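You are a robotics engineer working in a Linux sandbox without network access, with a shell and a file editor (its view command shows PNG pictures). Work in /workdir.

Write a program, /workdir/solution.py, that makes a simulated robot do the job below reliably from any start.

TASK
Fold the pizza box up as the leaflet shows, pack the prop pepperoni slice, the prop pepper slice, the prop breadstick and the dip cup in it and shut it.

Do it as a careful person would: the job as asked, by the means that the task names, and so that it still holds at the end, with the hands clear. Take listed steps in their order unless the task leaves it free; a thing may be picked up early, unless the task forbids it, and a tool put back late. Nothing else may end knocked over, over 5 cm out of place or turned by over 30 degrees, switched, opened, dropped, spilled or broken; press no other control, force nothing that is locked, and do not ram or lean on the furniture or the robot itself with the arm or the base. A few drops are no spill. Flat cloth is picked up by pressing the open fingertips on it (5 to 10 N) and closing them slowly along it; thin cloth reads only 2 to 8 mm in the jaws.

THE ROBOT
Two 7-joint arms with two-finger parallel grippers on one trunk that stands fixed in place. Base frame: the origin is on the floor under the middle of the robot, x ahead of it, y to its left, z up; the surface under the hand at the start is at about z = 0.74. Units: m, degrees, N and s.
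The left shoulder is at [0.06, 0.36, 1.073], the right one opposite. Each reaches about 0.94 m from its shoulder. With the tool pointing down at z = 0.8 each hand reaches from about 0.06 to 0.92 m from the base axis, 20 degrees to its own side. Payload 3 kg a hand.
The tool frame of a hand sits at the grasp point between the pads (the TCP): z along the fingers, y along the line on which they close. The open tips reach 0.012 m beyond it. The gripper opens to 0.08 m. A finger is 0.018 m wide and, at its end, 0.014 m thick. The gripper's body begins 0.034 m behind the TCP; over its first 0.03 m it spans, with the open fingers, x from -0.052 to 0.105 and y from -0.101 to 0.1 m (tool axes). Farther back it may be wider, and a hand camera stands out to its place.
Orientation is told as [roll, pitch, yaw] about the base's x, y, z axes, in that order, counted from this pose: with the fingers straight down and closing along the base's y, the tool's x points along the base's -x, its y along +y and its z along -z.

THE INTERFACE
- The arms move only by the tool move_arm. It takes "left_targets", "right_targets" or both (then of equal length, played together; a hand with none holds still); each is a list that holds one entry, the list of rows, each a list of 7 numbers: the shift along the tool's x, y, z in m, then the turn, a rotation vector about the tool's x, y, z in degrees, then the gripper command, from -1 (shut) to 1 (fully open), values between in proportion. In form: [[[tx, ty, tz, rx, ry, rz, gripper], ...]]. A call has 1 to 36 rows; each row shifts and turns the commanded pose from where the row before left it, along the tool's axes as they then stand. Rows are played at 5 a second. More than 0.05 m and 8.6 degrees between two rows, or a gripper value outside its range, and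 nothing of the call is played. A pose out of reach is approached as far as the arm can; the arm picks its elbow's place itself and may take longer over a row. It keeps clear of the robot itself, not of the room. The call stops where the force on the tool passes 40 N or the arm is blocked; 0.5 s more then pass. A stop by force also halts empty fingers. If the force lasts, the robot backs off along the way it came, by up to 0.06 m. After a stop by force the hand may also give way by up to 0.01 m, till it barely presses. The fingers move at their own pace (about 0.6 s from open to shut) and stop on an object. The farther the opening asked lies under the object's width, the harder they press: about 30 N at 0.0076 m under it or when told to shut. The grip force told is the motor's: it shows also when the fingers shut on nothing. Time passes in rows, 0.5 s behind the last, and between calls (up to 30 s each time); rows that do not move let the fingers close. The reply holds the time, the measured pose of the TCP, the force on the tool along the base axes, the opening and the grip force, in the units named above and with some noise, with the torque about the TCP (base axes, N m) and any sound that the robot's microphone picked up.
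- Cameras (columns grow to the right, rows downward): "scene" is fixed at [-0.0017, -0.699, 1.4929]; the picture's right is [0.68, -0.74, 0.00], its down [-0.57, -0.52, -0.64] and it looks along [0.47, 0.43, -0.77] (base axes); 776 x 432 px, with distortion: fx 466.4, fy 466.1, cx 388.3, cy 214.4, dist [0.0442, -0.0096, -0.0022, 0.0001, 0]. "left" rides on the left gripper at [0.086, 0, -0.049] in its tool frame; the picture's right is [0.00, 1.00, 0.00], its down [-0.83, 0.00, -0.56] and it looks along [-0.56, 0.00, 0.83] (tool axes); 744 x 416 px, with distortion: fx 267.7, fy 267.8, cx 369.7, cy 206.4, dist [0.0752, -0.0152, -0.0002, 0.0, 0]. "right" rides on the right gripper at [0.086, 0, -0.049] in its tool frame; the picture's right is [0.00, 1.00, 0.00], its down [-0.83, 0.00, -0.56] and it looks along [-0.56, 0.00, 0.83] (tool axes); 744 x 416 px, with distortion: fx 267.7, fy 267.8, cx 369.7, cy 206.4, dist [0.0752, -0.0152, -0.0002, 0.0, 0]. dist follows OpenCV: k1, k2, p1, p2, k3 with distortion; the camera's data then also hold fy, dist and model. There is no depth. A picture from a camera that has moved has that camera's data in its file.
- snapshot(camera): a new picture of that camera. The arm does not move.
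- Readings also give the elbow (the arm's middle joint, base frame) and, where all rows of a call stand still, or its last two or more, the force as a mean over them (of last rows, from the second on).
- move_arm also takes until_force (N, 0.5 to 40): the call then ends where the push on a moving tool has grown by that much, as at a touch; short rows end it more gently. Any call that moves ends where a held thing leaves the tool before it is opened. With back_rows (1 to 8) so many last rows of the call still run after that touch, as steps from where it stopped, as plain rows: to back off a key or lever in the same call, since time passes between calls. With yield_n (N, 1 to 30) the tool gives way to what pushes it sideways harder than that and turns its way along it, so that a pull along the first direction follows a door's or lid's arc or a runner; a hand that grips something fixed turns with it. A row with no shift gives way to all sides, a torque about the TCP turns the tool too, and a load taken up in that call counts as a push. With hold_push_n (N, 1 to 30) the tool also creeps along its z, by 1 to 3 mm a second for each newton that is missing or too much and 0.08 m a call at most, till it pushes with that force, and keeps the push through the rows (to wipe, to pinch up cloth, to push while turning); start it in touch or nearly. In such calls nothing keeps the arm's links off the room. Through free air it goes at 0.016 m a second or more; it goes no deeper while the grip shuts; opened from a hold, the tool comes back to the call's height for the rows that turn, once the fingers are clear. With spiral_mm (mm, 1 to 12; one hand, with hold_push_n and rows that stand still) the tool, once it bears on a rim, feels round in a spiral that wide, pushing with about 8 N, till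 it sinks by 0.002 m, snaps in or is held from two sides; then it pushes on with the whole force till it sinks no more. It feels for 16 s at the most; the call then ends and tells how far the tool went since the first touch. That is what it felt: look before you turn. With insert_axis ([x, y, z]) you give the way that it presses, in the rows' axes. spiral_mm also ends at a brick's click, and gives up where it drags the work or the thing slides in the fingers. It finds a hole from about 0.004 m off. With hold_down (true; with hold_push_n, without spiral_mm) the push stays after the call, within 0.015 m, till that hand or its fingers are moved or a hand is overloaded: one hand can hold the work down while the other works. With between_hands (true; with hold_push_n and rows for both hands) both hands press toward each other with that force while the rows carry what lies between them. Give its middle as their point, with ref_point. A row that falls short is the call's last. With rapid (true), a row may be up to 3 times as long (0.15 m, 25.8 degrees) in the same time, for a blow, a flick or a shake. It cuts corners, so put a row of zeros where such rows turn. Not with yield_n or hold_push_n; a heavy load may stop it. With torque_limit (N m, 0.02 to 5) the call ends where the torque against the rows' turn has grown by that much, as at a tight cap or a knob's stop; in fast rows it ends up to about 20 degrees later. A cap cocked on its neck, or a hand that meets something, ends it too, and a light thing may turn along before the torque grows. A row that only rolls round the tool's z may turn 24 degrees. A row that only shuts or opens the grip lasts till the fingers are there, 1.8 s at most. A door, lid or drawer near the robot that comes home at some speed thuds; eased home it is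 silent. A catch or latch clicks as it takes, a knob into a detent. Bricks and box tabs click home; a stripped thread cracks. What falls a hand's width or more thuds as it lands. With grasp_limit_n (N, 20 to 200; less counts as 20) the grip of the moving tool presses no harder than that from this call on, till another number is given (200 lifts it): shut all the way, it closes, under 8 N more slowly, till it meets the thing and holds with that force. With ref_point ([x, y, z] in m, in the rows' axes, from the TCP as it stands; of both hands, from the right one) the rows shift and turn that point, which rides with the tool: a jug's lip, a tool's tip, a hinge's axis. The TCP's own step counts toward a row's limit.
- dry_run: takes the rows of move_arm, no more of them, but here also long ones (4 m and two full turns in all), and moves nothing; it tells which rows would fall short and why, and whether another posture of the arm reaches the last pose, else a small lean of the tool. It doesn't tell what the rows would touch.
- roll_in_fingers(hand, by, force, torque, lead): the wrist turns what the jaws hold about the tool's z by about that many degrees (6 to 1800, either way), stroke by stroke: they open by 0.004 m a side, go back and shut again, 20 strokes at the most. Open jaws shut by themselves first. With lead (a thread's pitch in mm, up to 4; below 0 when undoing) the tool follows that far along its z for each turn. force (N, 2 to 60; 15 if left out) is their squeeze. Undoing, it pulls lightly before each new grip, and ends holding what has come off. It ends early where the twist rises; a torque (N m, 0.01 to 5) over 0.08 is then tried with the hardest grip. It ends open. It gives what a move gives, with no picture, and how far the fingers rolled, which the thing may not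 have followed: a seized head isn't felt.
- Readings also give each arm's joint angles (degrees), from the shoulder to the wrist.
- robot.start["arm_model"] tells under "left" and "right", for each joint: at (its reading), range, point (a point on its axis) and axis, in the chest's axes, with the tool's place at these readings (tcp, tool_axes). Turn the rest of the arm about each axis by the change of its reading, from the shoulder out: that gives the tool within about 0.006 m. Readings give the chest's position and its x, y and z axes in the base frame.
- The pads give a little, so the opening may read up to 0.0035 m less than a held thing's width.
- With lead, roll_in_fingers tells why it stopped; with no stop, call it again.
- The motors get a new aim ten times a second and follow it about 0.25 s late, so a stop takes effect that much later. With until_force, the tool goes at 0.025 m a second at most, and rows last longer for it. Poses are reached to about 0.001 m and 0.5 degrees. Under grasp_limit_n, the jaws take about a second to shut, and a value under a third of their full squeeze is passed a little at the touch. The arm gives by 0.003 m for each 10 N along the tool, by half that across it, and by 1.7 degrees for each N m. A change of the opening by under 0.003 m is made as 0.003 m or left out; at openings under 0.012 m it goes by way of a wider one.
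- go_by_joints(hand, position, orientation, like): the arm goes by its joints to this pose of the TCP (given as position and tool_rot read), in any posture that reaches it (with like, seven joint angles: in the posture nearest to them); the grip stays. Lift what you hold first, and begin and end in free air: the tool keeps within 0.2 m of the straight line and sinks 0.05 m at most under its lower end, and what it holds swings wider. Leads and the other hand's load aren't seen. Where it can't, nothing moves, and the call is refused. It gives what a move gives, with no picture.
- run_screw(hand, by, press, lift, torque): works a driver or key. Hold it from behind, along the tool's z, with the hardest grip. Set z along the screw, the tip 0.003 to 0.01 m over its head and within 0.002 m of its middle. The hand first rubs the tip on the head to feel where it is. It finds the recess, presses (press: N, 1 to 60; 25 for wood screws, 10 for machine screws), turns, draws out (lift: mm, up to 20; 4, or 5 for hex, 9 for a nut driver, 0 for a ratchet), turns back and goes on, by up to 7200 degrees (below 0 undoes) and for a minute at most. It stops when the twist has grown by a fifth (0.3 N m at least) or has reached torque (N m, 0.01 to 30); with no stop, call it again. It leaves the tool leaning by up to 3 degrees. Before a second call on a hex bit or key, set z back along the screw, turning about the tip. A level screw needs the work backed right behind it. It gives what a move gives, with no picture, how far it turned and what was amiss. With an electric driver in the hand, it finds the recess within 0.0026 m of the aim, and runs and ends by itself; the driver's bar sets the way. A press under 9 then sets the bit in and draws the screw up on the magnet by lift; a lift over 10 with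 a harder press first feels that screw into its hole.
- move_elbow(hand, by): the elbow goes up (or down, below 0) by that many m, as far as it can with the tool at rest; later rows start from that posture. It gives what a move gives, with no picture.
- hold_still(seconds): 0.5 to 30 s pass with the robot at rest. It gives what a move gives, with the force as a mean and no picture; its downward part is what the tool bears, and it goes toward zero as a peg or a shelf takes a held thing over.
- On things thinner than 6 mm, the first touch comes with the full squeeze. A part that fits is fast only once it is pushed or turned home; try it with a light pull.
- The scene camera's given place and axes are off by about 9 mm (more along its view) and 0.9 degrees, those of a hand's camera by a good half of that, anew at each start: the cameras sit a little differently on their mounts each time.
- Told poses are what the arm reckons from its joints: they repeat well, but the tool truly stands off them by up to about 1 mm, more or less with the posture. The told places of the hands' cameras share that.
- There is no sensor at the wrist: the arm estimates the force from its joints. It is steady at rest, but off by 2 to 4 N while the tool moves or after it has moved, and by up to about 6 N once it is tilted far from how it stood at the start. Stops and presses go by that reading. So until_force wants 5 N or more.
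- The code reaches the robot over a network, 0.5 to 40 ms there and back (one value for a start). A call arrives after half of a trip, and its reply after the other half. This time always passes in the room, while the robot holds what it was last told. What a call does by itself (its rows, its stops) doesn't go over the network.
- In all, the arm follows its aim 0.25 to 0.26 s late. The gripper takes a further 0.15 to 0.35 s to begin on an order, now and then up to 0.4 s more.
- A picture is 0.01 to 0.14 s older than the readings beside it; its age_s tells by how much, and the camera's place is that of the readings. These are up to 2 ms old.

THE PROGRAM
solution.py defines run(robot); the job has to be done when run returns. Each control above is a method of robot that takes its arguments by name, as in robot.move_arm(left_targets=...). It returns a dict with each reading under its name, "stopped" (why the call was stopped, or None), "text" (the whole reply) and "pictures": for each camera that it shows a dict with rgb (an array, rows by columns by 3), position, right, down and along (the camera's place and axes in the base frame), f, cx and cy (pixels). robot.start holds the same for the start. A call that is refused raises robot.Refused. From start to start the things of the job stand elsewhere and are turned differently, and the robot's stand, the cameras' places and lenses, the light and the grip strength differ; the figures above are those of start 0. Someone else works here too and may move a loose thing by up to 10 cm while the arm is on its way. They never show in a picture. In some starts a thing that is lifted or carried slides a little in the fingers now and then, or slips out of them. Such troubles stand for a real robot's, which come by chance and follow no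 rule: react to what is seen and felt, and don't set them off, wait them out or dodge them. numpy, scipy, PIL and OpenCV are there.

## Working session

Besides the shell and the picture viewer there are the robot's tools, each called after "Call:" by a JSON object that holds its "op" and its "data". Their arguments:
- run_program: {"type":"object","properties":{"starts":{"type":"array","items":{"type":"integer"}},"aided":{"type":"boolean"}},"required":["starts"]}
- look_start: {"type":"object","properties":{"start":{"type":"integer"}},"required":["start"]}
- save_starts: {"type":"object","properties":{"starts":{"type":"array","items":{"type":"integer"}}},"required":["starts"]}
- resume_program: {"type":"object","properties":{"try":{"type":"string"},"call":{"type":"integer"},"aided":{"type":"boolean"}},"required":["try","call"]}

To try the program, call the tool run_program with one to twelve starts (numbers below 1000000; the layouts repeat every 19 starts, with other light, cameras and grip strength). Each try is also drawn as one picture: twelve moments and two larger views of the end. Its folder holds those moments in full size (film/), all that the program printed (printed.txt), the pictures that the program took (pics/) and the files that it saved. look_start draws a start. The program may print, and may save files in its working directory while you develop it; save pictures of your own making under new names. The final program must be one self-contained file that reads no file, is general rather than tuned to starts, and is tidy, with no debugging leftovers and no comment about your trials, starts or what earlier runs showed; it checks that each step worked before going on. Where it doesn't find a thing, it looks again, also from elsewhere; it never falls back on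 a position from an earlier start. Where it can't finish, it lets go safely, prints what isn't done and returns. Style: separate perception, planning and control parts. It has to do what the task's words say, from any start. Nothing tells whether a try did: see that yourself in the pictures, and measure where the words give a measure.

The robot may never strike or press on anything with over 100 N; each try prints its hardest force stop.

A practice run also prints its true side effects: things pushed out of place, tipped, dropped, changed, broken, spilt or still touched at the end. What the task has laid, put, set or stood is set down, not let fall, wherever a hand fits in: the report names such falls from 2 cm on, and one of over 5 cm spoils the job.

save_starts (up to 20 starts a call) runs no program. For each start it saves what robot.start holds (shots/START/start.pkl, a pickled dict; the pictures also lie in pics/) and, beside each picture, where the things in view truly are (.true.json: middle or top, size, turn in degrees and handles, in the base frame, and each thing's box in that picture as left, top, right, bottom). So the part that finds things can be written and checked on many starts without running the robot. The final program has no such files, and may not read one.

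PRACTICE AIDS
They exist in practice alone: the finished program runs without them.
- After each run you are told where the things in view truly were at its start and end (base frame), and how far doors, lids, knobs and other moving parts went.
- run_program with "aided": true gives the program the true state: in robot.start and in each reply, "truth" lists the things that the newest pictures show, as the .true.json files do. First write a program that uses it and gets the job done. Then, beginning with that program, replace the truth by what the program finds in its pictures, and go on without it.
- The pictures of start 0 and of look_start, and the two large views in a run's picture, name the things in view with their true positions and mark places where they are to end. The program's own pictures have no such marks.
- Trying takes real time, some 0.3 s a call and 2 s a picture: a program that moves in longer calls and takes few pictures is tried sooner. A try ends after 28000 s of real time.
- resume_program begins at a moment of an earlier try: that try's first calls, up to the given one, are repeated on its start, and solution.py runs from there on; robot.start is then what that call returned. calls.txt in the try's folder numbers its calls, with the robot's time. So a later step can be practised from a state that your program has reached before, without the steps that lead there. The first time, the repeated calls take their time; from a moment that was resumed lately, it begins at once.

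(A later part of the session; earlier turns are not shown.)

```bash
cd /workdir && wc -l src/*.py && cat src/c_planning.py
```

```text
  240 src/a_model.py
  433 src/b_perception.py
  491 src/c_planning.py
  507 src/d_control.py
  383 src/e_job.py
 2054 total


# ======================================================================================
# Planning
# ======================================================================================

HOVER = 130.0           # fingertips at this height pass over the box and the props
OUTWARD = {'left': 1, 'right': -1}      # the way along v in which each hand leaves the other alone


def on_box(box, point, axes, opening=None, spot=(0, 0, TIP)):
    """The pose that brings a spot of the hand to a point of the box frame."""
    axes = box.axes @ axes
    return Pose(box.to_table(point) - axes @ spot, axes, opening)


def low_corner(lean, y=0.0):
    """The middle of the fingertip's rounded corner that is lowest when the hand leans toward its camera."""
    return (5 * np.sign(lean), y, TIP - CORNER)


def shifted(pose, by):
    return pose._replace(position=pose.position + by)


def hovering(pose, height=HOVER):
    return shifted(pose, Z * max(0.0, height - (pose.position + TIP * pose.axes[:, 2])[2]))


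def overhead(box):
    """The height at which the fingertips pass over the box as it stands."""
    return max(HOVER, np.vstack(box.corners())[:, 2].max() + 30)


def drawn_back(pose):
    """The pose at hovering height from which the fingers point at this one."""
    rise = hovering(pose).position[2] - pose.position[2]
    return shifted(pose, pose.axes[:, 2] * rise / pose.axes[2, 2])


def upright(hand, pose):
    return pose._replace(axes=hand_axes(hand_yaw(hand, pose.axes)))


def from_shoulder(hand, pose):
    """Where the wrist is, counted from the shoulder."""
    return pose.position - 210 * pose.axes[:, 2] - SHOULDERS[hand]


def plain_posture(hand, pose):
    """Joint angles near those with which the arm takes an upright pose with its elbow on top."""
    wrist, mirror = from_shoulder(hand, pose), -OUTWARD[hand]
    bearing = np.degrees(np.arctan2(wrist[1], wrist[0]))
    return [mirror * bearing, 0, 0, 140, 0, 45, mirror * (bearing - hand_yaw(hand, pose.axes))]


def at_ease(hand, pose):
    """The pose moved to where the arm is neither folded up tight nor stretched out."""
    while np.linalg.norm(from_shoulder(hand, pose)[:2]) < 320:
        pose = shifted(pose, 5 * X)
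    while np.linalg.norm(from_shoulder(hand, pose)) > 770:
        pose = shifted(pose, -5 * unit(from_shoulder(hand, pose) * [1, 1, 0]))
    return pose


def stretch(hand, pose):
    """How far the end of the forearm, which lies 88 mm off the hand's axis, has to be from the shoulder."""
    wrist = from_shoulder(hand, pose) @ pose.axes
    return np.hypot(np.linalg.norm(wrist[:2]) - 88, wrist[2])


def can_take(hand, pose, table):
    """Is the pose within the arm's reach, with the arm clear of the trunk and the hand of the leaflet?"""
    wrist = from_shoulder(hand, pose)
    return (np.linalg.norm(wrist[:2]) > 310 and stretch(hand, pose) < ARM_LENGTH
            and -OUTWARD[hand] * wrist[1] < 2 * wrist[0]
            and abs(hand_yaw(hand, pose.axes) - YAW_MIDDLE[hand]) < YAW_PLAY
            and table.fixed_room(np.vstack([HAND_BODY @ pose.axes.T + pose.position, *finger_shapes(pose)])).min() > 7)


def standoff(pose, table):
    """The pose drawn toward the robot until the hand can turn freely."""
    while table.fixed_room(pose.position * [1, 1, 0]) < 130 and pose.position[0] > 450:
        pose = shifted(pose, -10 * X)
    return pose


# --- Places to look from and to work at -------------------------------------------------

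def survey_poses(wide):
    """Pairs of poses whose pictures cover the table."""
    spread = 130 * wide
    return [{hand: Pose(np.array([x, y + OUTWARD[hand] * spread, 330]), hand_axes(-OUTWARD[hand] * yaw), opening)
             for hand, y in (('left', left), ('right', right))}
            for x, left, right, yaw, opening in (
                (380, 200, -330, 0, 0), (540, 260, -400, 80, OPEN), (520, 200, -330, 165, OPEN))]


def viewing_poses(box):
    """Poses from which the two cameras show the whole box."""
    lid_is_up = box.angles['back wall'] > 15
    return {'left': on_box(box, (-80, 140, 228), hand_axes(0), OPEN),
            'right': on_box(box, (-80, -380, 280) if lid_is_up else (-80, -260, 228), hand_axes(0), OPEN)}


def end_on_poses(box):
    """Poses from which the cameras look along the tray and have its ears face on."""
    return {hand: on_box(box, (0, 150 * OUTWARD[hand], 200), hand_axes(-90 * OUTWARD[hand]), OPEN) for hand in HANDS}


def tray_view(box):
    return {**viewing_poses(box), 'left': on_box(box, (0, 0, HOVER), hand_axes(-90), OPEN)}


def calibration_poses(box):
    """Close views of the blank from several sides, which tell a camera's error from the box's place."""
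    return [{'left': on_box(box, (u, 70, z), hand_axes(-yaw), OPEN),
             'right': on_box(box, (u, -230, z), hand_axes(yaw), OPEN)}
            for u, z, yaw in ((-50, 130, 0), (0, 170, 90), (40, 140, 170))]


# The box's poses for folding the tray, for the flap and the near wing, and for all that follows.
Places = namedtuple('Places', 'tray rim lid')


def working_places(table):
    """Poses at which both arms reach the work, on the table and short of the leaflet."""
    strip = table.grid.points[np.abs(table.grid.points[:, 0, 1] + 120) < 230].reshape(-1, 2)
    near = np.median([row[table.edge_room(row) > 0, 0].min(initial=900)
                      for row in strip.reshape(-1, table.grid.shape[1], 2)])
    far = strip[table.grid.look_up(table.fixed, strip) > 0, 0].min(initial=2000)
    tray, rim = min(max(500, near + 165), far - 280), max(495, near + 155)
    y = 95 + 1.2 * (rim - 495)
    return Places(np.array([tray, np.interp(tray, [430, 500], [0, -110]), 0]),
                  np.array([rim, y, 0]), np.array([min(rim, far - 255), y, 0]))


def working_room(box, ahead, grid):
    """Mask of the part of the table that the box and the hands will sweep at the places still ahead."""
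    def area(pose, u, back, front):
        return Box(*pose).to_table([(-u, back, 0), (u, back, 0), (u, front, 0), (-u, front, 0)])

    shapes = [area(pose, *extent) for pose in ahead[-2:] for extent in ((120, -420, 130), (190, -420, -150))]
    if len(ahead) == len(Places._fields):
        shapes += [area(ahead[0], 165, -420, 175), area(ahead[0], 105, 0, 240)]
    shapes += [np.vstack(box.moved_to(box.pose + share * (ahead[0] - box.pose)).corners())
               for share in np.linspace(0, 1, 6)]
    return grid.paint(shapes)


# --- Pushing the flat blank by its edges ------------------------------------------------

BLANK_GYRATION = 165.0
PUSH_SPOTS = (
    [(np.array([s * u, v, 0.0]), -s * X) for s in (-1, 1)
     for u, v in [(SIDE_U + WALL, v) for v in (-72, -35, 15, 70)] + [(WING_U + WING, v) for v in (-225, -285)]]
    + [(np.array([u, FLAP_V - FLAP, 0.0]), Y) for u in (-45, 0, 45)] + [(np.array([0.0, 202.0, 0.0]), -Y)])
Push = namedtuple('Push', 'hand spot path result')


def pushed(box, spot, length):
    """The box after a push square to its edge that takes its middle so far."""
    point, inward = spot
    angle = np.degrees(length * np.cross(point - BLANK_MIDDLE, inward)[2] / BLANK_GYRATION ** 2)
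    middle = box.to_table(BLANK_MIDDLE + length * np.sinc(angle / 360) * turn(Z, angle / 2) @ inward)
    yaw = box.pose[2] + angle
    return box.moved_to([*(middle - turn(Z, yaw) @ BLANK_MIDDLE)[:2], yaw])


def push_path(box, spot, length, yaw, lean):
    """Poses of fingers, slightly apart, whose narrow side skims the table behind the edge. The first is short of it."""
    point, inward = spot
    axes = hand_axes(yaw, lean, inward)
    corner = low_corner(axes[:, 0] @ inward)
    return [on_box(pushed(box, spot, done), point - gap * inward + CORNER * Z, axes, 13, corner)
            for done, gap in [(0, 16)] + [(done, 3.6) for done in np.linspace(0, length, 2 + int(length / 25))]]


def plan_push(box, goal, table, props, avoid=()):
    """The one push that takes the blank nearest to the goal, other than by these pairs of hand and spot."""
    def distance(b):
        gap = b.to_table(BLANK_MIDDLE) - Box(*goal).to_table(BLANK_MIDDLE)
        return np.hypot(np.linalg.norm(gap), 1.3 * BLANK_GYRATION * np.radians(wrap(b.pose[2] - goal[2])))

    def room(points):
        gaps = [np.linalg.norm(points[:, None, :2] - p.hull[::3, :2], axis=2).min() for p in props]
        return min([table.fixed_room(points).min()] + gaps)

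    rim = EDGES.points[::4]
    needed = min(15, room(box.to_table(rim)) - 4)
    options = [(distance(pushed(box, spot, length)), index, length)
               for index, spot in enumerate(PUSH_SPOTS) for length in range(8, 200, 8)]
    for left_over, index, length in sorted(options):
        if left_over > distance(box) - 3:
            break
        spot = PUSH_SPOTS[index]
        stages = [pushed(box, spot, done) for done in np.linspace(0, length, 6)[1:]]
        if any(room(b.to_table(rim)) < needed or table.edge_room(b.to_table(BLANK_MIDDLE)) < 90 for b in stages):
            continue
        square = np.degrees(np.arctan2(spot[1][1], spot[1][0]))
        hands = HANDS if box.to_table(spot[0])[1] > 0 else HANDS[::-1]
        for lean, hand in [(lean, hand) for lean in (0, 12, 24) for hand in hands if (hand, index) not in avoid]:
            for yaw in sorted((square, square + 180), key=lambda a: abs(wrap(a + box.pose[2] + 20 * OUTWARD[hand]))):
                path = push_path(box, spot, length, yaw, lean)
                if (all(can_take(hand, pose, table) for pose in path + [hovering(path[0])])
                        and room(np.vstack(finger_shapes(path[0]))) > 10):
                    return Push(hand, index, path, stages[-1])
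    return None


# --- Taking and setting down the props --------------------------------------------------

Grasp = namedtuple('Grasp', 'hand pose width upright')
# span: the room that the prop takes between the open fingers; offset: how far off its middle they take it
Side = namedtuple('Side', 'yaw width span offset penalty')
GRASP_LEANS = (0, -10, 10, -20, 20, -28, 28, -36, 36, -44, 44)


def is_clear(pose, box, props):
    """Can the open hand come straight down to this pose without meeting the box or these props?"""
    grid = Grid(pose.position, 130, 2.0)
    corners, taken = box.corners(), grid.paint([p.hull for p in props])
    if (grid.paint([f[f[:, 2] < 35] for f in finger_shapes(pose, 2) if f[:, 2].min() < 35]) & taken).any():
        return False
    if (grid.paint(finger_shapes(pose, -3)) & grid.paint([c for c in corners if c[:, 2].max() > 8])).any():
        return False
    body = HAND_BODY @ pose.axes.T + pose.position
    low = body[body[:, 2] < 28]
    if len(low) and (low[:, 2].min() < -2 or (grid.grown(grid.paint([low]), 15) & taken).any()):
        return False
    body = body[np.abs(HAND_BODY[:, 0]) < 60]
    return not (grid.paint([body]) & grid.paint([c for c in corners if c[:, 2].max() > body[:, 2].min() - 2])).any()


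def grasp_sides(prop):
    """The ways to put the fingers on a prop. The breadstick, if taken askew, turns as they close."""
    def along(yaws, width, extent, penalty):
        return [Side(yaw, width, width, share * extent, penalty + 160 * abs(share))
                for yaw in yaws for share in (0, -0.3, 0.3)]

    shape = prop.shape
    if 'slice' in prop.kind:
        return along((90, 270), shape.width, shape.length, 0) + along((0, 180), shape.length, shape.width, 30)
    if prop.kind == 'breadstick':
        return (along((90, 270), shape.width, shape.length, 0)
                + [Side(yaw, shape.width, 48, 0, 70) for yaw in (50, 130, 230, 310)])
    return [Side(yaw, shape.width, shape.width, 0, 0)
            for yaw in range(90, 450, 30 if shape.width == shape.length else 180)]


def plan_grasp(prop, box, others, table, hands=HANDS):
    """The plainest grasp of a prop: upright and across its short side where reach and room allow."""
    shape = prop.shape
    tilts = (0, -10, 10) if prop.kind == 'breadstick' else (0,)
    options = [(side.penalty + abs(lean) + 2 * abs(tilt) + (24 - gap) / 4 + lift + 60 * (hand == 'right')
                + abs(wrap(prop.pose[2] + side.yaw - 0.7 * YAW_MIDDLE[hand])) / 60, hand, side, lean, tilt, gap, lift)
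               for hand in hands for side in grasp_sides(prop) for lean in GRASP_LEANS
               for tilt in tilts for gap in (24, 10) for lift in (0, 3)]
    for _, hand, side, lean, tilt, gap, lift in sorted(options):
        yaw, opening = prop.pose[2] + side.yaw, min(OPEN, side.span + gap)
        axes = hand_axes(yaw) @ turn(Y, lean) @ turn(X, tilt)
        tips = raised(prop.pose[:2], prop.z + shape.grip + lift + (opening / 2 + FINGER) * abs(sind(tilt)) / 2)
        pose = Pose(tips + side.offset * heading(yaw) - TIP * axes[:, 2], axes, opening)
        if all(can_take(hand, p, table) for p in (pose, hovering(pose))) and is_clear(pose, box, others):
            return Grasp(hand, pose, side.width, hand == 'left' and side.penalty == lean == tilt == 0)
    return None


def carried_to(grasp, prop, goal):
    """The hand's pose that puts the grasped prop where goal has it."""
    spin = turn(Z, goal.pose[2] - prop.pose[2])
    offset = grasp.pose.position - raised(prop.pose[:2], prop.z)
    return Pose(raised(goal.pose[:2], goal.z) + spin @ offset, spin @ grasp.pose.axes, None)


def before_lid(box, pose):
    """The pose moved forward until the hand can come in over the tray without meeting the lid."""
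    return shifted(pose, max(0, -35 - box.from_table(pose.position)[1]) * box.axes[:, 1])


def parking_places(hand, prop, others, room, table):
    """Places outside the working room where the left hand can take a prop upright, the roomy and near ones first."""
    def distance(point):
        return np.linalg.norm(grid.points - point[:2], axis=2)

    grid, radius = table.grid, prop.shape.length / 2 + 8
    reach, off_trunk = distance(SHOULDERS['left']), (grid.points - SHOULDERS['left'][:2]) @ unit([2, 1])
    slack = np.min([grid.distance(room) - radius, table.from_edge - radius, table.from_fixed - 115,
                    770 - reach, 790 - distance(SHOULDERS[hand]), reach - 335, off_trunk - 25]
                   + [distance(p.pose) - radius - p.shape.length / 2 - 20 for p in others], 0)
    merit = np.where(slack < -12, -np.inf, np.minimum(slack, 15) - 0.02 * distance(prop.pose))
    while np.isfinite(merit.max()):
        place = grid.points[np.unravel_index(merit.argmax(), merit.shape)]
        yield place
        merit[distance(place) < 25] = -np.inf


def plan_parking(grasp, prop, box, others, room, table):
    """The prop where this grasp can set it down out of the way, with its long side along y if it can be."""
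    spins = sorted(range(-180, 180, 15), key=lambda a: abs(wrap(prop.pose[2] + a, 180)) + abs(a) / 4)
    for place in parking_places(grasp.hand, prop, others, room, table):
        for goal in (prop.put_at(place, prop.pose[2] + spin, 0.0) for spin in spins):
            pose = carried_to(grasp, prop, goal)
            if (can_take(grasp.hand, pose._replace(opening=OPEN), table)
                    and is_clear(pose._replace(opening=grasp.width), box, others)):
                return goal
    return None


def plan_packing(grasp, prop, box, others):
    """The prop in its slot or at the nearest free place, turned so that the hand closes along u."""
    shape, grid = prop.shape, Grid(box.origin, 130, 1.0)
    yaw = prop.pose[2] + box.pose[2] - 90 - hand_yaw('left', grasp.pose.axes)
    taken = grid.grown(grid.paint([p.hull for p in others]), 2)
    room = SIDE_U - 25 - shape.width / 2, END_V - 12 - shape.length / 2
    shifts = sorted(((u, v) for u in range(-100, 101, 4) for v in range(-100, 101, 4)), key=np.linalg.norm)
    for place in (place for place in np.add(shape.slot, shifts) if np.all(np.abs(place) < room)):
        goal = prop.put_at(box.to_table(raised(place, 0)), yaw, CARD)
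        fingers = finger_shapes(carried_to(grasp, prop, goal)._replace(opening=grasp.width))
        if not (taken & grid.paint([goal.hull] + [f[f[:, 2] < 35] for f in fingers])).any():
            return goal
    return None


# --- Folding ----------------------------------------------------------------------------

# One hand pins the card down at a point while the other works; it may lean toward its camera.
Pin = namedtuple('Pin', 'hand point yaw lean opening')
# A panel that is lifted off the table by its edge: where along the crease, and how far it is
# bent, since a crease keeps only about 0.6 of that. bite is the fingers' preload on the edge.
# The hand leans back from the panel, and aside to keep its wrist off the other arm.
Fold = namedtuple('Fold', 'hand place yaw height peak bite lean aside pin')
FOLDS = {
    'near wall': Fold('right', -25, 90, WALL, 151, 6.5, 8, 0, Pin('left', (54, 20), -180, 24, 70)),
    'far wall': Fold('left', 22, -90, WALL, 161, 7.0, 8, 16, Pin('right', (-52, -18), 0, 10, OPEN)),
    'flap': Fold('right', 0, 0, FLAP, 135, 5.5, 8, 0, Pin('left', (0, -170), -90, 0, 70)),
    'near wing': Fold('right', -280, 90, WING, 166, 7.0, 6, 0, Pin('left', (54, -235), -180, 23, 70)),
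    'far wing': Fold('left', -218, -90, WING, 166, 7.0, 4, 16, Pin('right', (-51, -262), 0, 10, OPEN)),
}
EAR_HANDS = {'front': ('left', Pin('right', (0, -152), 0, 0, 70)), 'back': ('right', Pin('left', (0, 152), 0, 0, 70))}
EAR_PEAK = 150
SKIM_LEAN = 2.3         # just enough to keep the inner finger off the card


def pin_pose(box, pin):
    """The pose in which the pinning fingers just touch the card."""
    axes = hand_axes(pin.yaw) @ turn(Y, -pin.lean)
    return on_box(box, (*pin.point, CARD + CORNER), axes, pin.opening, low_corner(pin.lean))


class Crease:
    """Finger poses in the plane across a flat panel's crease: s runs from the crease toward the edge."""

    def __init__(self, box, name):
        self.box, self.fold, self.outward = box, FOLDS[name], PANELS[name].outward
        self.origin = PANELS[name].crease * [1, 1, 0] + self.fold.place * (X + Y - np.abs(self.outward))

    def finger(self, s, z, lean, opening, y):
        axes = hand_axes(self.fold.yaw, lean, self.outward) @ turn(Y, -self.fold.aside)
        corner = low_corner(self.fold.aside, y * np.sign(axes[:, 1] @ self.outward))
        return on_box(self.box, self.origin + s * self.outward + (z + CORNER) * Z, axes, opening, corner)

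    def pad(self, s, z):
        """The outer finger of the open hand, by the lower edge of its pad."""
        return self.finger(s, z, SKIM_LEAN, OPEN, OPEN / 2)

    def back(self, s, z, lean=SKIM_LEAN):
        """The closed hand, by the lower edge of the inner finger's back."""
        return self.finger(s, z, lean, 0, -FINGER)

    def pad_offset(self, measured, s, z):
        """How far a measured pose is from pad(s, z), outward and upward."""
        gap = (measured.position - self.pad(s, z).position) @ self.box.axes
        return gap @ self.outward, gap[2]

    def move_by(self, s, z):
        self.origin = self.origin + s * self.outward + z * Z

    def prying(self, bite, top=32):
        """The pad bears on the edge and takes it up along its arc by friction, then lets go of it."""
        edge = self.fold.height
        path = [self.pad(edge - x, -0.2) for x in np.linspace(3, bite, 5)[1:]]
        path += [self.pad((edge - bite) * cosd(a), max(0.6, (edge - bite) * sind(a)))
                 for a in (2, 5, *np.linspace(10, top, 4))]
        z = (edge + 4) * sind(top)
        return path, [self.pad((edge + 4) * cosd(top), z), self.pad(edge + 8, z)]

    def bending(self, start, bite, peak):
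        """The back of the closed fingers takes the panel on from the start to the peak, then comes back."""
        def on_edge(angle, bite):
            lap, lean = np.interp(angle, [10, 45, 76], [6, 7, 11]), np.interp(angle, [10, 45], [SKIM_LEAN, fold.lean])
            s, z = face(angle, edge - bite)
            return self.back(s - lap * sind(lean), max(1.8, z - lap), lean)

        def face(angle, radius):
            return (radius * cosd(angle) + CARD / 2 * sind(angle),
                    radius * sind(angle) + CARD / 2 * (1 - cosd(angle)))

        fold, edge, radius = self.fold, self.fold.height, self.fold.height - 13
        path = [self.back(edge + 12, z) for z in (30, 12, 5)]
        path += [on_edge(start, x) for x in (-8, -4, -2, *np.linspace(-1, bite, 7))]
        path += [on_edge(a, np.interp(a, [35, 60], [bite, 0])) for a in np.linspace(start, 76, 14)[1:]]
        angles = np.linspace(90, peak, 6)
        path += [self.back(*face(a, radius), lean) for a, lean in zip(angles, np.linspace(fold.lean, 15, 6))]
        return path, path[-2:-7:-2] + [self.back(s * edge, radius, fold.lean) for s in (0.4, 0.6)]


def ear_pose(box, name, angle, gap=0.0, rise=0.0):
    """Closed fingers against the outside of an ear that is folded by the angle."""
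    side, end = PANELS[PANELS[name].parent].outward, PANELS[name].outward
    along, normal = end * cosd(angle) - side * sind(angle), side * cosd(angle) + end * sind(angle)
    corner = 9 * np.clip(4 * cosd(angle), -1, 1) * side + FINGER * min(1, 4 * sind(angle)) * end
    point = (SIDE_U + 1.5) * side + EAR_V * end + 46 * along + (CARD / 2 + gap) * normal + corner + (11 + rise) * Z
    return on_box(box, point, hand_axes(0, np.interp(angle, [0, 60, 90, 120], [6, 14, 14, 6]), normal), 0)


def wall_grip(box, name):
    """The pose in which a hand holds a standing wall by its faces."""
    if name == 'near wall':
        return on_box(box, (-SIDE_U, -58, 22), hand_axes(90))
    return on_box(box, (0, 93, 25), hand_axes(0))


def pitched(box, pose, v, angle):
    """A pose that rides with the box as this is tipped about the line across it at v."""
    spin, pivot = turn(box.axes[:, 0], angle), box.to_table((0, v, 0))
    return Pose(pivot + spin @ (pose.position - pivot), spin @ pose.axes, None)


def front_back(box, v, z, lean, opening=0.0):
    """The left hand, closing along v, by the back of the finger that faces the tray."""
    return on_box(box, (0, v, z), hand_axes(0, lean), opening, (0, -opening / 2 - FINGER, TIP))


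def front_pad(box, v, z, lean, opening):
    """The left hand, closing along v, by the pad of the finger that stays outside the front wall."""
    return on_box(box, (0, v, z), hand_axes(0, lean), opening, (0, opening / 2, TIP))


def inner_wall_point(angle, curl, reach):
    """(v, z) on the outside of the inner wall, with the front wall at the angle and its top curled."""
    way = [heading(a)[:2] for a in (angle, angle + curl / 2, angle + curl, angle + curl - 90)]
    return (END_V, CARD / 2) + WALL * way[0] + ROLL * way[1] + reach * way[2] + CARD / 2 * way[3]


def front_raising(box):
    """The fingers, under the end of the inner wall, stand the front wall up and open behind it."""
    path = [front_back(box, *(inner_wall_point(a, 16, 47) - 15 * heading(65)[:2]), 25) for a in (20, 30, 40, 50)]
    path += [front_back(box, *inner_wall_point(a, 12, 32), lean)
             for a, lean in ((60, 28), (70, 33), (80, 39), (87, 45))]
    return path, [front_back(box, *inner_wall_point(87, 12, 32), 45, w) for w in (15, 30, 45, 45, 45)]


def front_righting(box):
    """The fingers stand up a front wall that has sprung back with its inner wall curled over."""
    return [front_pad(box, v, z, lean, 45) for v, z, lean in (
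        (190, 110, 35), (190, 33, 35), (140, 33, 40), (120, 34, 45), (105, 40, 45))]


def front_rolling(box):
    """One finger backs the front wall while the other takes the inner wall over, then down to it."""
    over = [(120, 46, 45, 45), (110, 45, 45, 45), (99.5, 45, 45, 45), (99, 44, 30, 42)]
    down = [(99, 42, 15, 38), (99, 40, 0, 35), (99, 30, 0, 30), (99, 22, 0, 30), (99, 14, 0, 27), (99, 13, 0, 23),
            (99, 15, 0, 23), (98.5, 15, 0, 19), (98.5, 15, 0, 15)]
    return [front_pad(box, *p) for p in over], [front_pad(box, *p) for p in down]


def astride_front(box, z, opening=None, v=93.0):
    """The left hand over the doubled front wall, closing across it."""
    return on_box(box, (0, v, z), hand_axes(0), opening)


def lid_point(total, reach):
    """(v, z) on the outside of the lid when the back wall and the lid are folded by the total together."""
    back = min(90, 0.72 * total)
    way = [heading(180 - a)[:2] for a in (back, total, total - 90)]
    return (-END_V, CARD / 2) + WALL * way[0] + reach * way[1] + CARD / 2 * way[2]


def behind_lid(box, v, z, lean, depth=9):
    """The right hand, by the narrow side of its fingers, behind the lid."""
    return on_box(box, (0, v, z), hand_axes(90, lean, -Y), 60, (-depth, 0, TIP - 1.5))


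def lid_pose(box, total, reach, lean, depth=9):
    return behind_lid(box, *lid_point(total, reach), lean, depth)


def before_front(box, v, z):
    """The left hand, by the narrow side of its fingers, in front of the box."""
    return on_box(box, (0, v, z), hand_axes(-90, 45), 60, (-8, 0, TIP - 1.5))
```

```bash
cd /workdir && cat src/e_job.py
```

```text
# ======================================================================================
# The job
# ======================================================================================

FRONT = ('front wall', 'wall top', 'inner wall')
FRONT_SHAPES = ((0, 0), (8, 8), (25, 25), (45, 45), (80, 10), (55, 50), (32, 72), (70, 70), (70, 108), (87, 93))
TRAY_LOCKED = dict.fromkeys(FRONT + ('near wall', 'far wall', 'near front ear', 'far front ear'), 89.5)
KEPT_SHARE = 0.57       # of a fold, once the card has sprung back
LEAST_ANGLE = {'wall': 74, 'ear': 72, 'flap': 70, 'wing': 88}


def guesses(box, crease):
    """The states of the panels beyond a crease among which a look chooses."""
    ears = [name for name in EARS if PANELS[name].parent == crease]
    if ears and max(box.angles[ear] for ear in ears) < 20:
        return [{crease: a, **dict.fromkeys(ears, -bent)} for a in range(0, 100, 3) for bent in (0, 6, 12, 17)
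                if a > 60 or not bent]
    if crease == 'front wall':
        return [dict(zip(FRONT, (a, *shape))) for a in range(0, 100, 4) for shape in FRONT_SHAPES]
    if crease == 'back wall':
        return [{'back wall': min(90, 0.78 * total) + d, 'lid': total - min(90, 0.78 * total) - d}
                for total in range(0, 188, 2) for d in (-20, -10, 0) if min(90, 0.78 * total) + d >= 0]
    return [{crease: a} for a in range(-18 if crease in EARS else 0, 130, 3)]


class Job:
    """Looks, decides what is to be done next, has it done and looks again."""

    def __init__(self, robot):
        self.arms = Arms(robot)
        self.hands = Hands(self.arms)
        self.box = self.table = self.places = None
        self.props, self.packed, self.in_sight, self.doubts = {}, set(), set(), []

    def steps(self):
        return [('find the blank and the props', self.survey),
                ('lay the blank out', self.lay_out),
                ('fetch the props', self.fetch_props),
                ('fold the side walls', self.fold_sides),
                ('fold the ears', self.fold_ears),
                ('fold the front wall', self.fold_front),
                ('fold the flap and the wings', self.fold_lid_rim),
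                ('stand the lid up', self.raise_lid),
                ('pack the props', self.pack),
                ('shut the box', self.shut)]

    # --- Looking

    def views_from(self, poses):
        self.hands.go(poses, self.box or Box(0, 0, 0))
        return [self.arms.view(hand) for hand in poses]

    def notice(self, views, wanted='', grid=Grid((550, 50), 560, 1.5)):
        """Take note of the props not yet packed that the views show; is the wanted one among them?

        A slice that lies face down is taken for the wanted one.
        """
        seen = best_sightings(views, grid, self.box, self.table.edge_room(grid.points) > 4,
                              [self.props[kind] for kind in self.packed])
        if 'slice' in seen and 'slice' in wanted:
            seen.setdefault(wanted, seen['slice']._replace(kind=wanted))
        for kind in (seen.keys() & KINDS.keys()) - self.packed:
            self.props[kind] = seen[kind]
            self.in_sight.add(kind)
        return wanted in seen

    def survey(self):
        views = []
        for wide in (0, 1, -0.6):
            for poses in survey_poses(wide):
                views += self.views_from(poses)
            box = search_box(views[-6:], Box(550, -150, 0), 400, range(-180, 180, 6))
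            self.arms.mounts[:] = 0
            box, share = fit_box(views, box, reaches=(16, 10, 6, 4, 3, 2), mounts=self.arms.mounts)
            if share > 0.55:
                self.box, self.table = box, Table(views, box)
                self.hands.table = self.table
                self.places = working_places(self.table)
                self.notice(views)
                if len(self.props) == len(KINDS):
                    return
            views = views if share > 0.55 else []
        raise Unfinished('the blank or a prop is nowhere to be seen')

    def calibrate(self):
        views = [view for poses in calibration_poses(self.box) + [viewing_poses(self.box)]
                 for view in self.views_from(poses)]
        mounts = self.arms.mounts.copy()
        box, share = fit_box(views, self.box, reaches=(8, 5, 3, 2, 2), mounts=self.arms.mounts)
        if share < 0.65:
            self.arms.mounts[:] = mounts
            raise Setback('the close views of the blank do not agree')
        self.box = box

    def look(self, *creases):
        """See where the box is now, and how these creases stand."""
        for higher in (0, 0, 60, 110):
            rounds = [end_on_poses(self.box)] * any(crease in EARS for crease in creases) + [viewing_poses(self.box)]
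            views = [view for poses in rounds
                     for view in self.views_from({hand: shifted(pose, higher * Z) for hand, pose in poses.items()})]
            box, share = self.estimate(views, self.box, creases)
            if share < 0.6:
                found = search_box(views, box, 150 + higher, range(-48, 49, 4))
                found = fit_box(views, found, reaches=(16, 10, 6, 4))[0]
                box, share = max((box, share), self.estimate(views, found, creases), key=lambda e: e[1])
            if share > 0.45:
                moved = np.linalg.norm((box.pose - self.box.pose) * [1, 1, 3])
                self.box = box
                if moved < 50:
                    self.notice(views[-2:-1])
                    return
        raise Unfinished('the box is not to be seen')

    @staticmethod
    def estimate(views, box, creases):
        box = fit_box(views, box, reaches=(10, 5, 3))[0]
        for crease in creases:
            box = search_creases(views, box, crease, guesses(box, crease))
        return fit_box(views, box, [name for name in CREASES if abs(box.angles[name]) > 4], (4, 3, 2, 2))

    def find_prop(self, kind):
        """Look for a prop in the tray, then all over the table."""
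        for rounds in [[tray_view(self.box)]] + [survey_poses(wide) for wide in (0, 1, -0.6)]:
            if self.notice([view for poses in rounds for view in self.views_from(poses)], kind):
                return
        raise Unseen(f'the {kind} is nowhere to be seen')

    # --- Trying

    def achieve(self, what, is_done, action, creases=(), tries=4):
        """Repeat an action, which is told the number of its try, until a look shows that it is done."""
        for attempt in range(tries):
            if is_done():
                return
            try:
                action(attempt)
            except Setback as setback:
                print(f'{what}: {setback}')
                self.hands.back_off()
            self.look(*creases)
        if not is_done():
            raise Unfinished(f'could not {what}')

    def stands(self, name):
        return self.box.angles[name] > LEAST_ANGLE[name.split()[-1]]

    def front_state(self):
        curl = self.box.angles['wall top'] + self.box.angles['inner wall']
        if curl > 130 and self.stands('front wall'):
            return 'rolled'
        return 'curled' if curl > 60 and self.box.angles['front wall'] > 30 else 'flat'

    # --- Keeping the box and the props where the hands can work

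    def places_ahead(self):
        return self.places[2 if self.stands('near wing') else 1 if self.front_state() == 'rolled' else 0:]

    def others(self, kind):
        return [prop for name, prop in self.props.items() if name != kind]

    def grasp_for(self, kind, hands=HANDS):
        return plan_grasp(self.props[kind], self.box, self.others(kind), self.table, hands)

    def approach(self, kind):
        """Go above a prop, look at it from there and return its grasp."""
        for _ in range(4):
            place, grasp = self.props[kind].pose[:2], self.grasp_for(kind)
            if grasp is None:
                self.find_prop(kind)
                continue
            self.hands.go_above(grasp, self.box)
            if not self.notice([self.arms.view(grasp.hand)], kind, Grid(place, 260, 1.2)):
                self.find_prop(kind)
            elif np.linalg.norm(self.props[kind].pose[:2] - place) < 12:
                again = self.grasp_for(kind, [grasp.hand])
                if again:
                    if Rotation.from_matrix(grasp.pose.axes.T @ again.pose.axes).magnitude() > np.radians(32):
                        self.hands.go_above(again, self.box)
                    return again
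        raise Setback(f'no hand can get at the {kind}')

    def move_prop(self, grasp, goal, opening):
        prop, hand = self.props[goal.kind], grasp.hand
        pose = carried_to(grasp, prop, goal)
        height = 34 if max(self.box.angles.values()) < 10 else 64
        self.hands.pick_up(prop, grasp, height - prop.z)
        way = [standoff(self.arms.command[hand], self.table)]
        if self.box.holds(goal):
            way.append(before_lid(self.box, way[0]))
        self.hands.carry(hand, way + [shifted(pose, (height - goal.z) * Z)])
        self.hands.set_down(hand, pose, min(OPEN, opening))
        self.props[goal.kind] = goal
        self.in_sight.discard(goal.kind)

    def park(self, kind, grasp):
        room = working_room(self.box, self.places_ahead(), self.table.grid)
        goal = plan_parking(grasp, self.props[kind], self.box, self.others(kind), room, self.table)
        if goal is None:
            raise Unfinished(f'there is no room for the {kind}')
        self.move_prop(grasp, goal, grasp.width + 14)

    def in_the_way(self):
        """The props that lie in the working room."""
        grid = self.table.grid
        room = grid.distance(working_room(self.box, self.places_ahead(), grid))
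        return [kind for kind, prop in self.props.items()
                if kind not in self.packed and grid.look_up(room, prop.hull).min() < 4]

    def clear_room(self):
        def park_all(_):
            for kind in sorted(self.in_the_way(), key=lambda name: -self.props[name].pose[1]):
                self.park(kind, self.approach(kind))

        self.achieve('clear the props away', lambda: not self.in_the_way(), park_all, tries=5)

    def keep_place(self):
        """Clear the working room, and bring the box to its place if it is not there."""
        def is_there():
            return np.all(np.abs(self.box.pose - goal) < [14, 18, 4])

        def bring(_):
            self.clear_room()
            if self.stands('near wall'):
                self.hands.drag(self.box, 'front wall' if self.front_state() == 'rolled' else 'near wall', goal)
                self.box = self.box.moved_to(goal)
                return
            scene = self.box, goal, self.table, self.props.values()
            push = plan_push(*scene, failed) or plan_push(*scene)
            if push is None:
                raise Unfinished('the blank cannot be pushed to where both hands reach it')
            failed.append((push.hand, push.spot))
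            self.hands.push(push.hand, push.path, self.box)
            failed.pop()
            self.box = push.result

        goal, failed = self.places_ahead()[0], []
        self.clear_room()
        self.achieve('bring the box to its place', is_there, bring, tries=12)

    # --- The steps

    def lay_out(self):
        def measure(attempt):
            self.calibrate()
            measured.append(attempt)

        measured = []
        self.look()
        self.keep_place()
        self.achieve('measure the blank', lambda: measured, measure)

    def fetch_props(self):
        """Bring outlying props within easy reach while the blank is still flat."""
        def is_outlying(kind):
            return (kind not in fetched and self.grasp_for(kind)
                    and not plan_grasp(self.props[kind], self.box, [], self.table).upright)

        def fetch(_):
            for kind in filter(is_outlying, KINDS):
                self.park(kind, self.approach(kind))
                fetched.add(kind)

        fetched = set()
        self.achieve('fetch the props', lambda: not any(map(is_outlying, KINDS)), fetch, tries=5)

    def fold(self, name):
        def action(attempt):
            self.keep_place()
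            self.hands.fold(self.box, name, min(attempt, 2), 4 * attempt if self.box.angles[name] > 60 else 0)
            self.box = self.box.folded({name: KEPT_SHARE * FOLDS[name].peak})

        self.achieve(f'fold the {name}', lambda: self.stands(name), action, [name], tries=5)

    def fold_sides(self):
        self.fold('near wall')
        self.fold('far wall')

    def fold_ears(self):
        for end in ('front', 'back'):
            ears = [f'{side} {end} ear' for side in ('far', 'near')]

            def action(attempt):
                self.keep_place()
                self.hands.fold_ears(self.box, end, [ear for ear in ears if not self.stands(ear)], 5 * attempt)

            self.achieve(f'fold the {end} ears', lambda: all(map(self.stands, ears)), action, ears)

    def fold_front(self):
        def action(_):
            if self.front_state() != 'rolled':
                self.keep_place()
            self.hands.fold_front(self.box, self.front_state())
            self.box = self.box.folded(TRAY_LOCKED)
            presses.append(self.arms.clicks)
            if self.arms.clicks >= 2:
                loose.clear()

        def is_locked():
            return not loose or (len(presses) >= 3 and self.front_state() == 'rolled')

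        presses, loose = [], ['near wall', 'far wall', 'front wall']
        self.achieve('lock the front wall', is_locked, action, loose, tries=6)

    def fold_lid_rim(self):
        for name in ('flap', 'near wing', 'far wing'):
            self.fold(name)

    def lid_angle(self):
        return self.box.angles['back wall'] + self.box.angles['lid']

    def raise_lid(self):
        def action(_):
            self.keep_place()
            self.hands.raise_lid(self.box)
            self.box = self.box.folded({'back wall': 40, 'lid': 11})

        self.achieve('stand the lid up', lambda: self.lid_angle() > 40, action, ['back wall'])

    def pack(self):
        for kind in KINDS:
            self.put_in(kind)
            self.packed.add(kind)

    def put_in(self, kind):
        """Set a prop down in the tray. One that has fallen in is set down anew if a hand can get at it."""
        def is_in():
            return (kind in self.in_sight and self.box.holds(self.props[kind])
                    and ('laid' in progress or not self.grasp_for(kind)))

        def action(_):
            grasp = self.approach(kind)
            if not grasp.upright:
                self.park(kind, grasp)
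                return
            goal = plan_packing(grasp, self.props[kind], self.box, self.others(kind))
            if goal is None:
                raise Unfinished(f'there is no room in the tray for the {kind}')
            progress.add('taken')
            self.move_prop(grasp, goal, grasp.width + 6)
            progress.add('laid')
            self.notice([self.arms.view(grasp.hand)], kind, Grid(self.box.origin, 200, 1.2))

        progress = set()
        try:
            self.achieve(f'pack the {kind}', is_in, action, ['back wall'], tries=6)
        except Unseen:
            if not progress:
                raise
            self.doubts.append(f'the {kind} was taken to the tray and is off the table, but cannot be made out in it')

    def shut(self):
        def is_shut():
            return self.lid_angle() > 175

        def bring_over(_):
            self.raise_lid()
            self.hands.shut_lid(self.box)

        def seat(attempt):
            self.hands.seat_lid(self.box)
            presses.append(attempt)

        presses = []
        self.achieve('shut the lid', is_shut, bring_over, ['back wall'])
        self.achieve('seat the lid', lambda: presses and is_shut(), seat, ['back wall'])


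def run(robot):
    job = Job(robot)
    steps = job.steps()
    for done, (_, step) in enumerate(steps):
        try:
            step()
        except (Setback, Unfinished) as reason:
            job.hands.back_off()
            print(f'Stopped: {reason}. Not done: {", ".join(name for name, _ in steps[done:])}.')
            break
    else:
        print('The box is folded, packed and shut.')
    for doubt in job.doubts:
        print(f'Not sure: {doubt}.')
```

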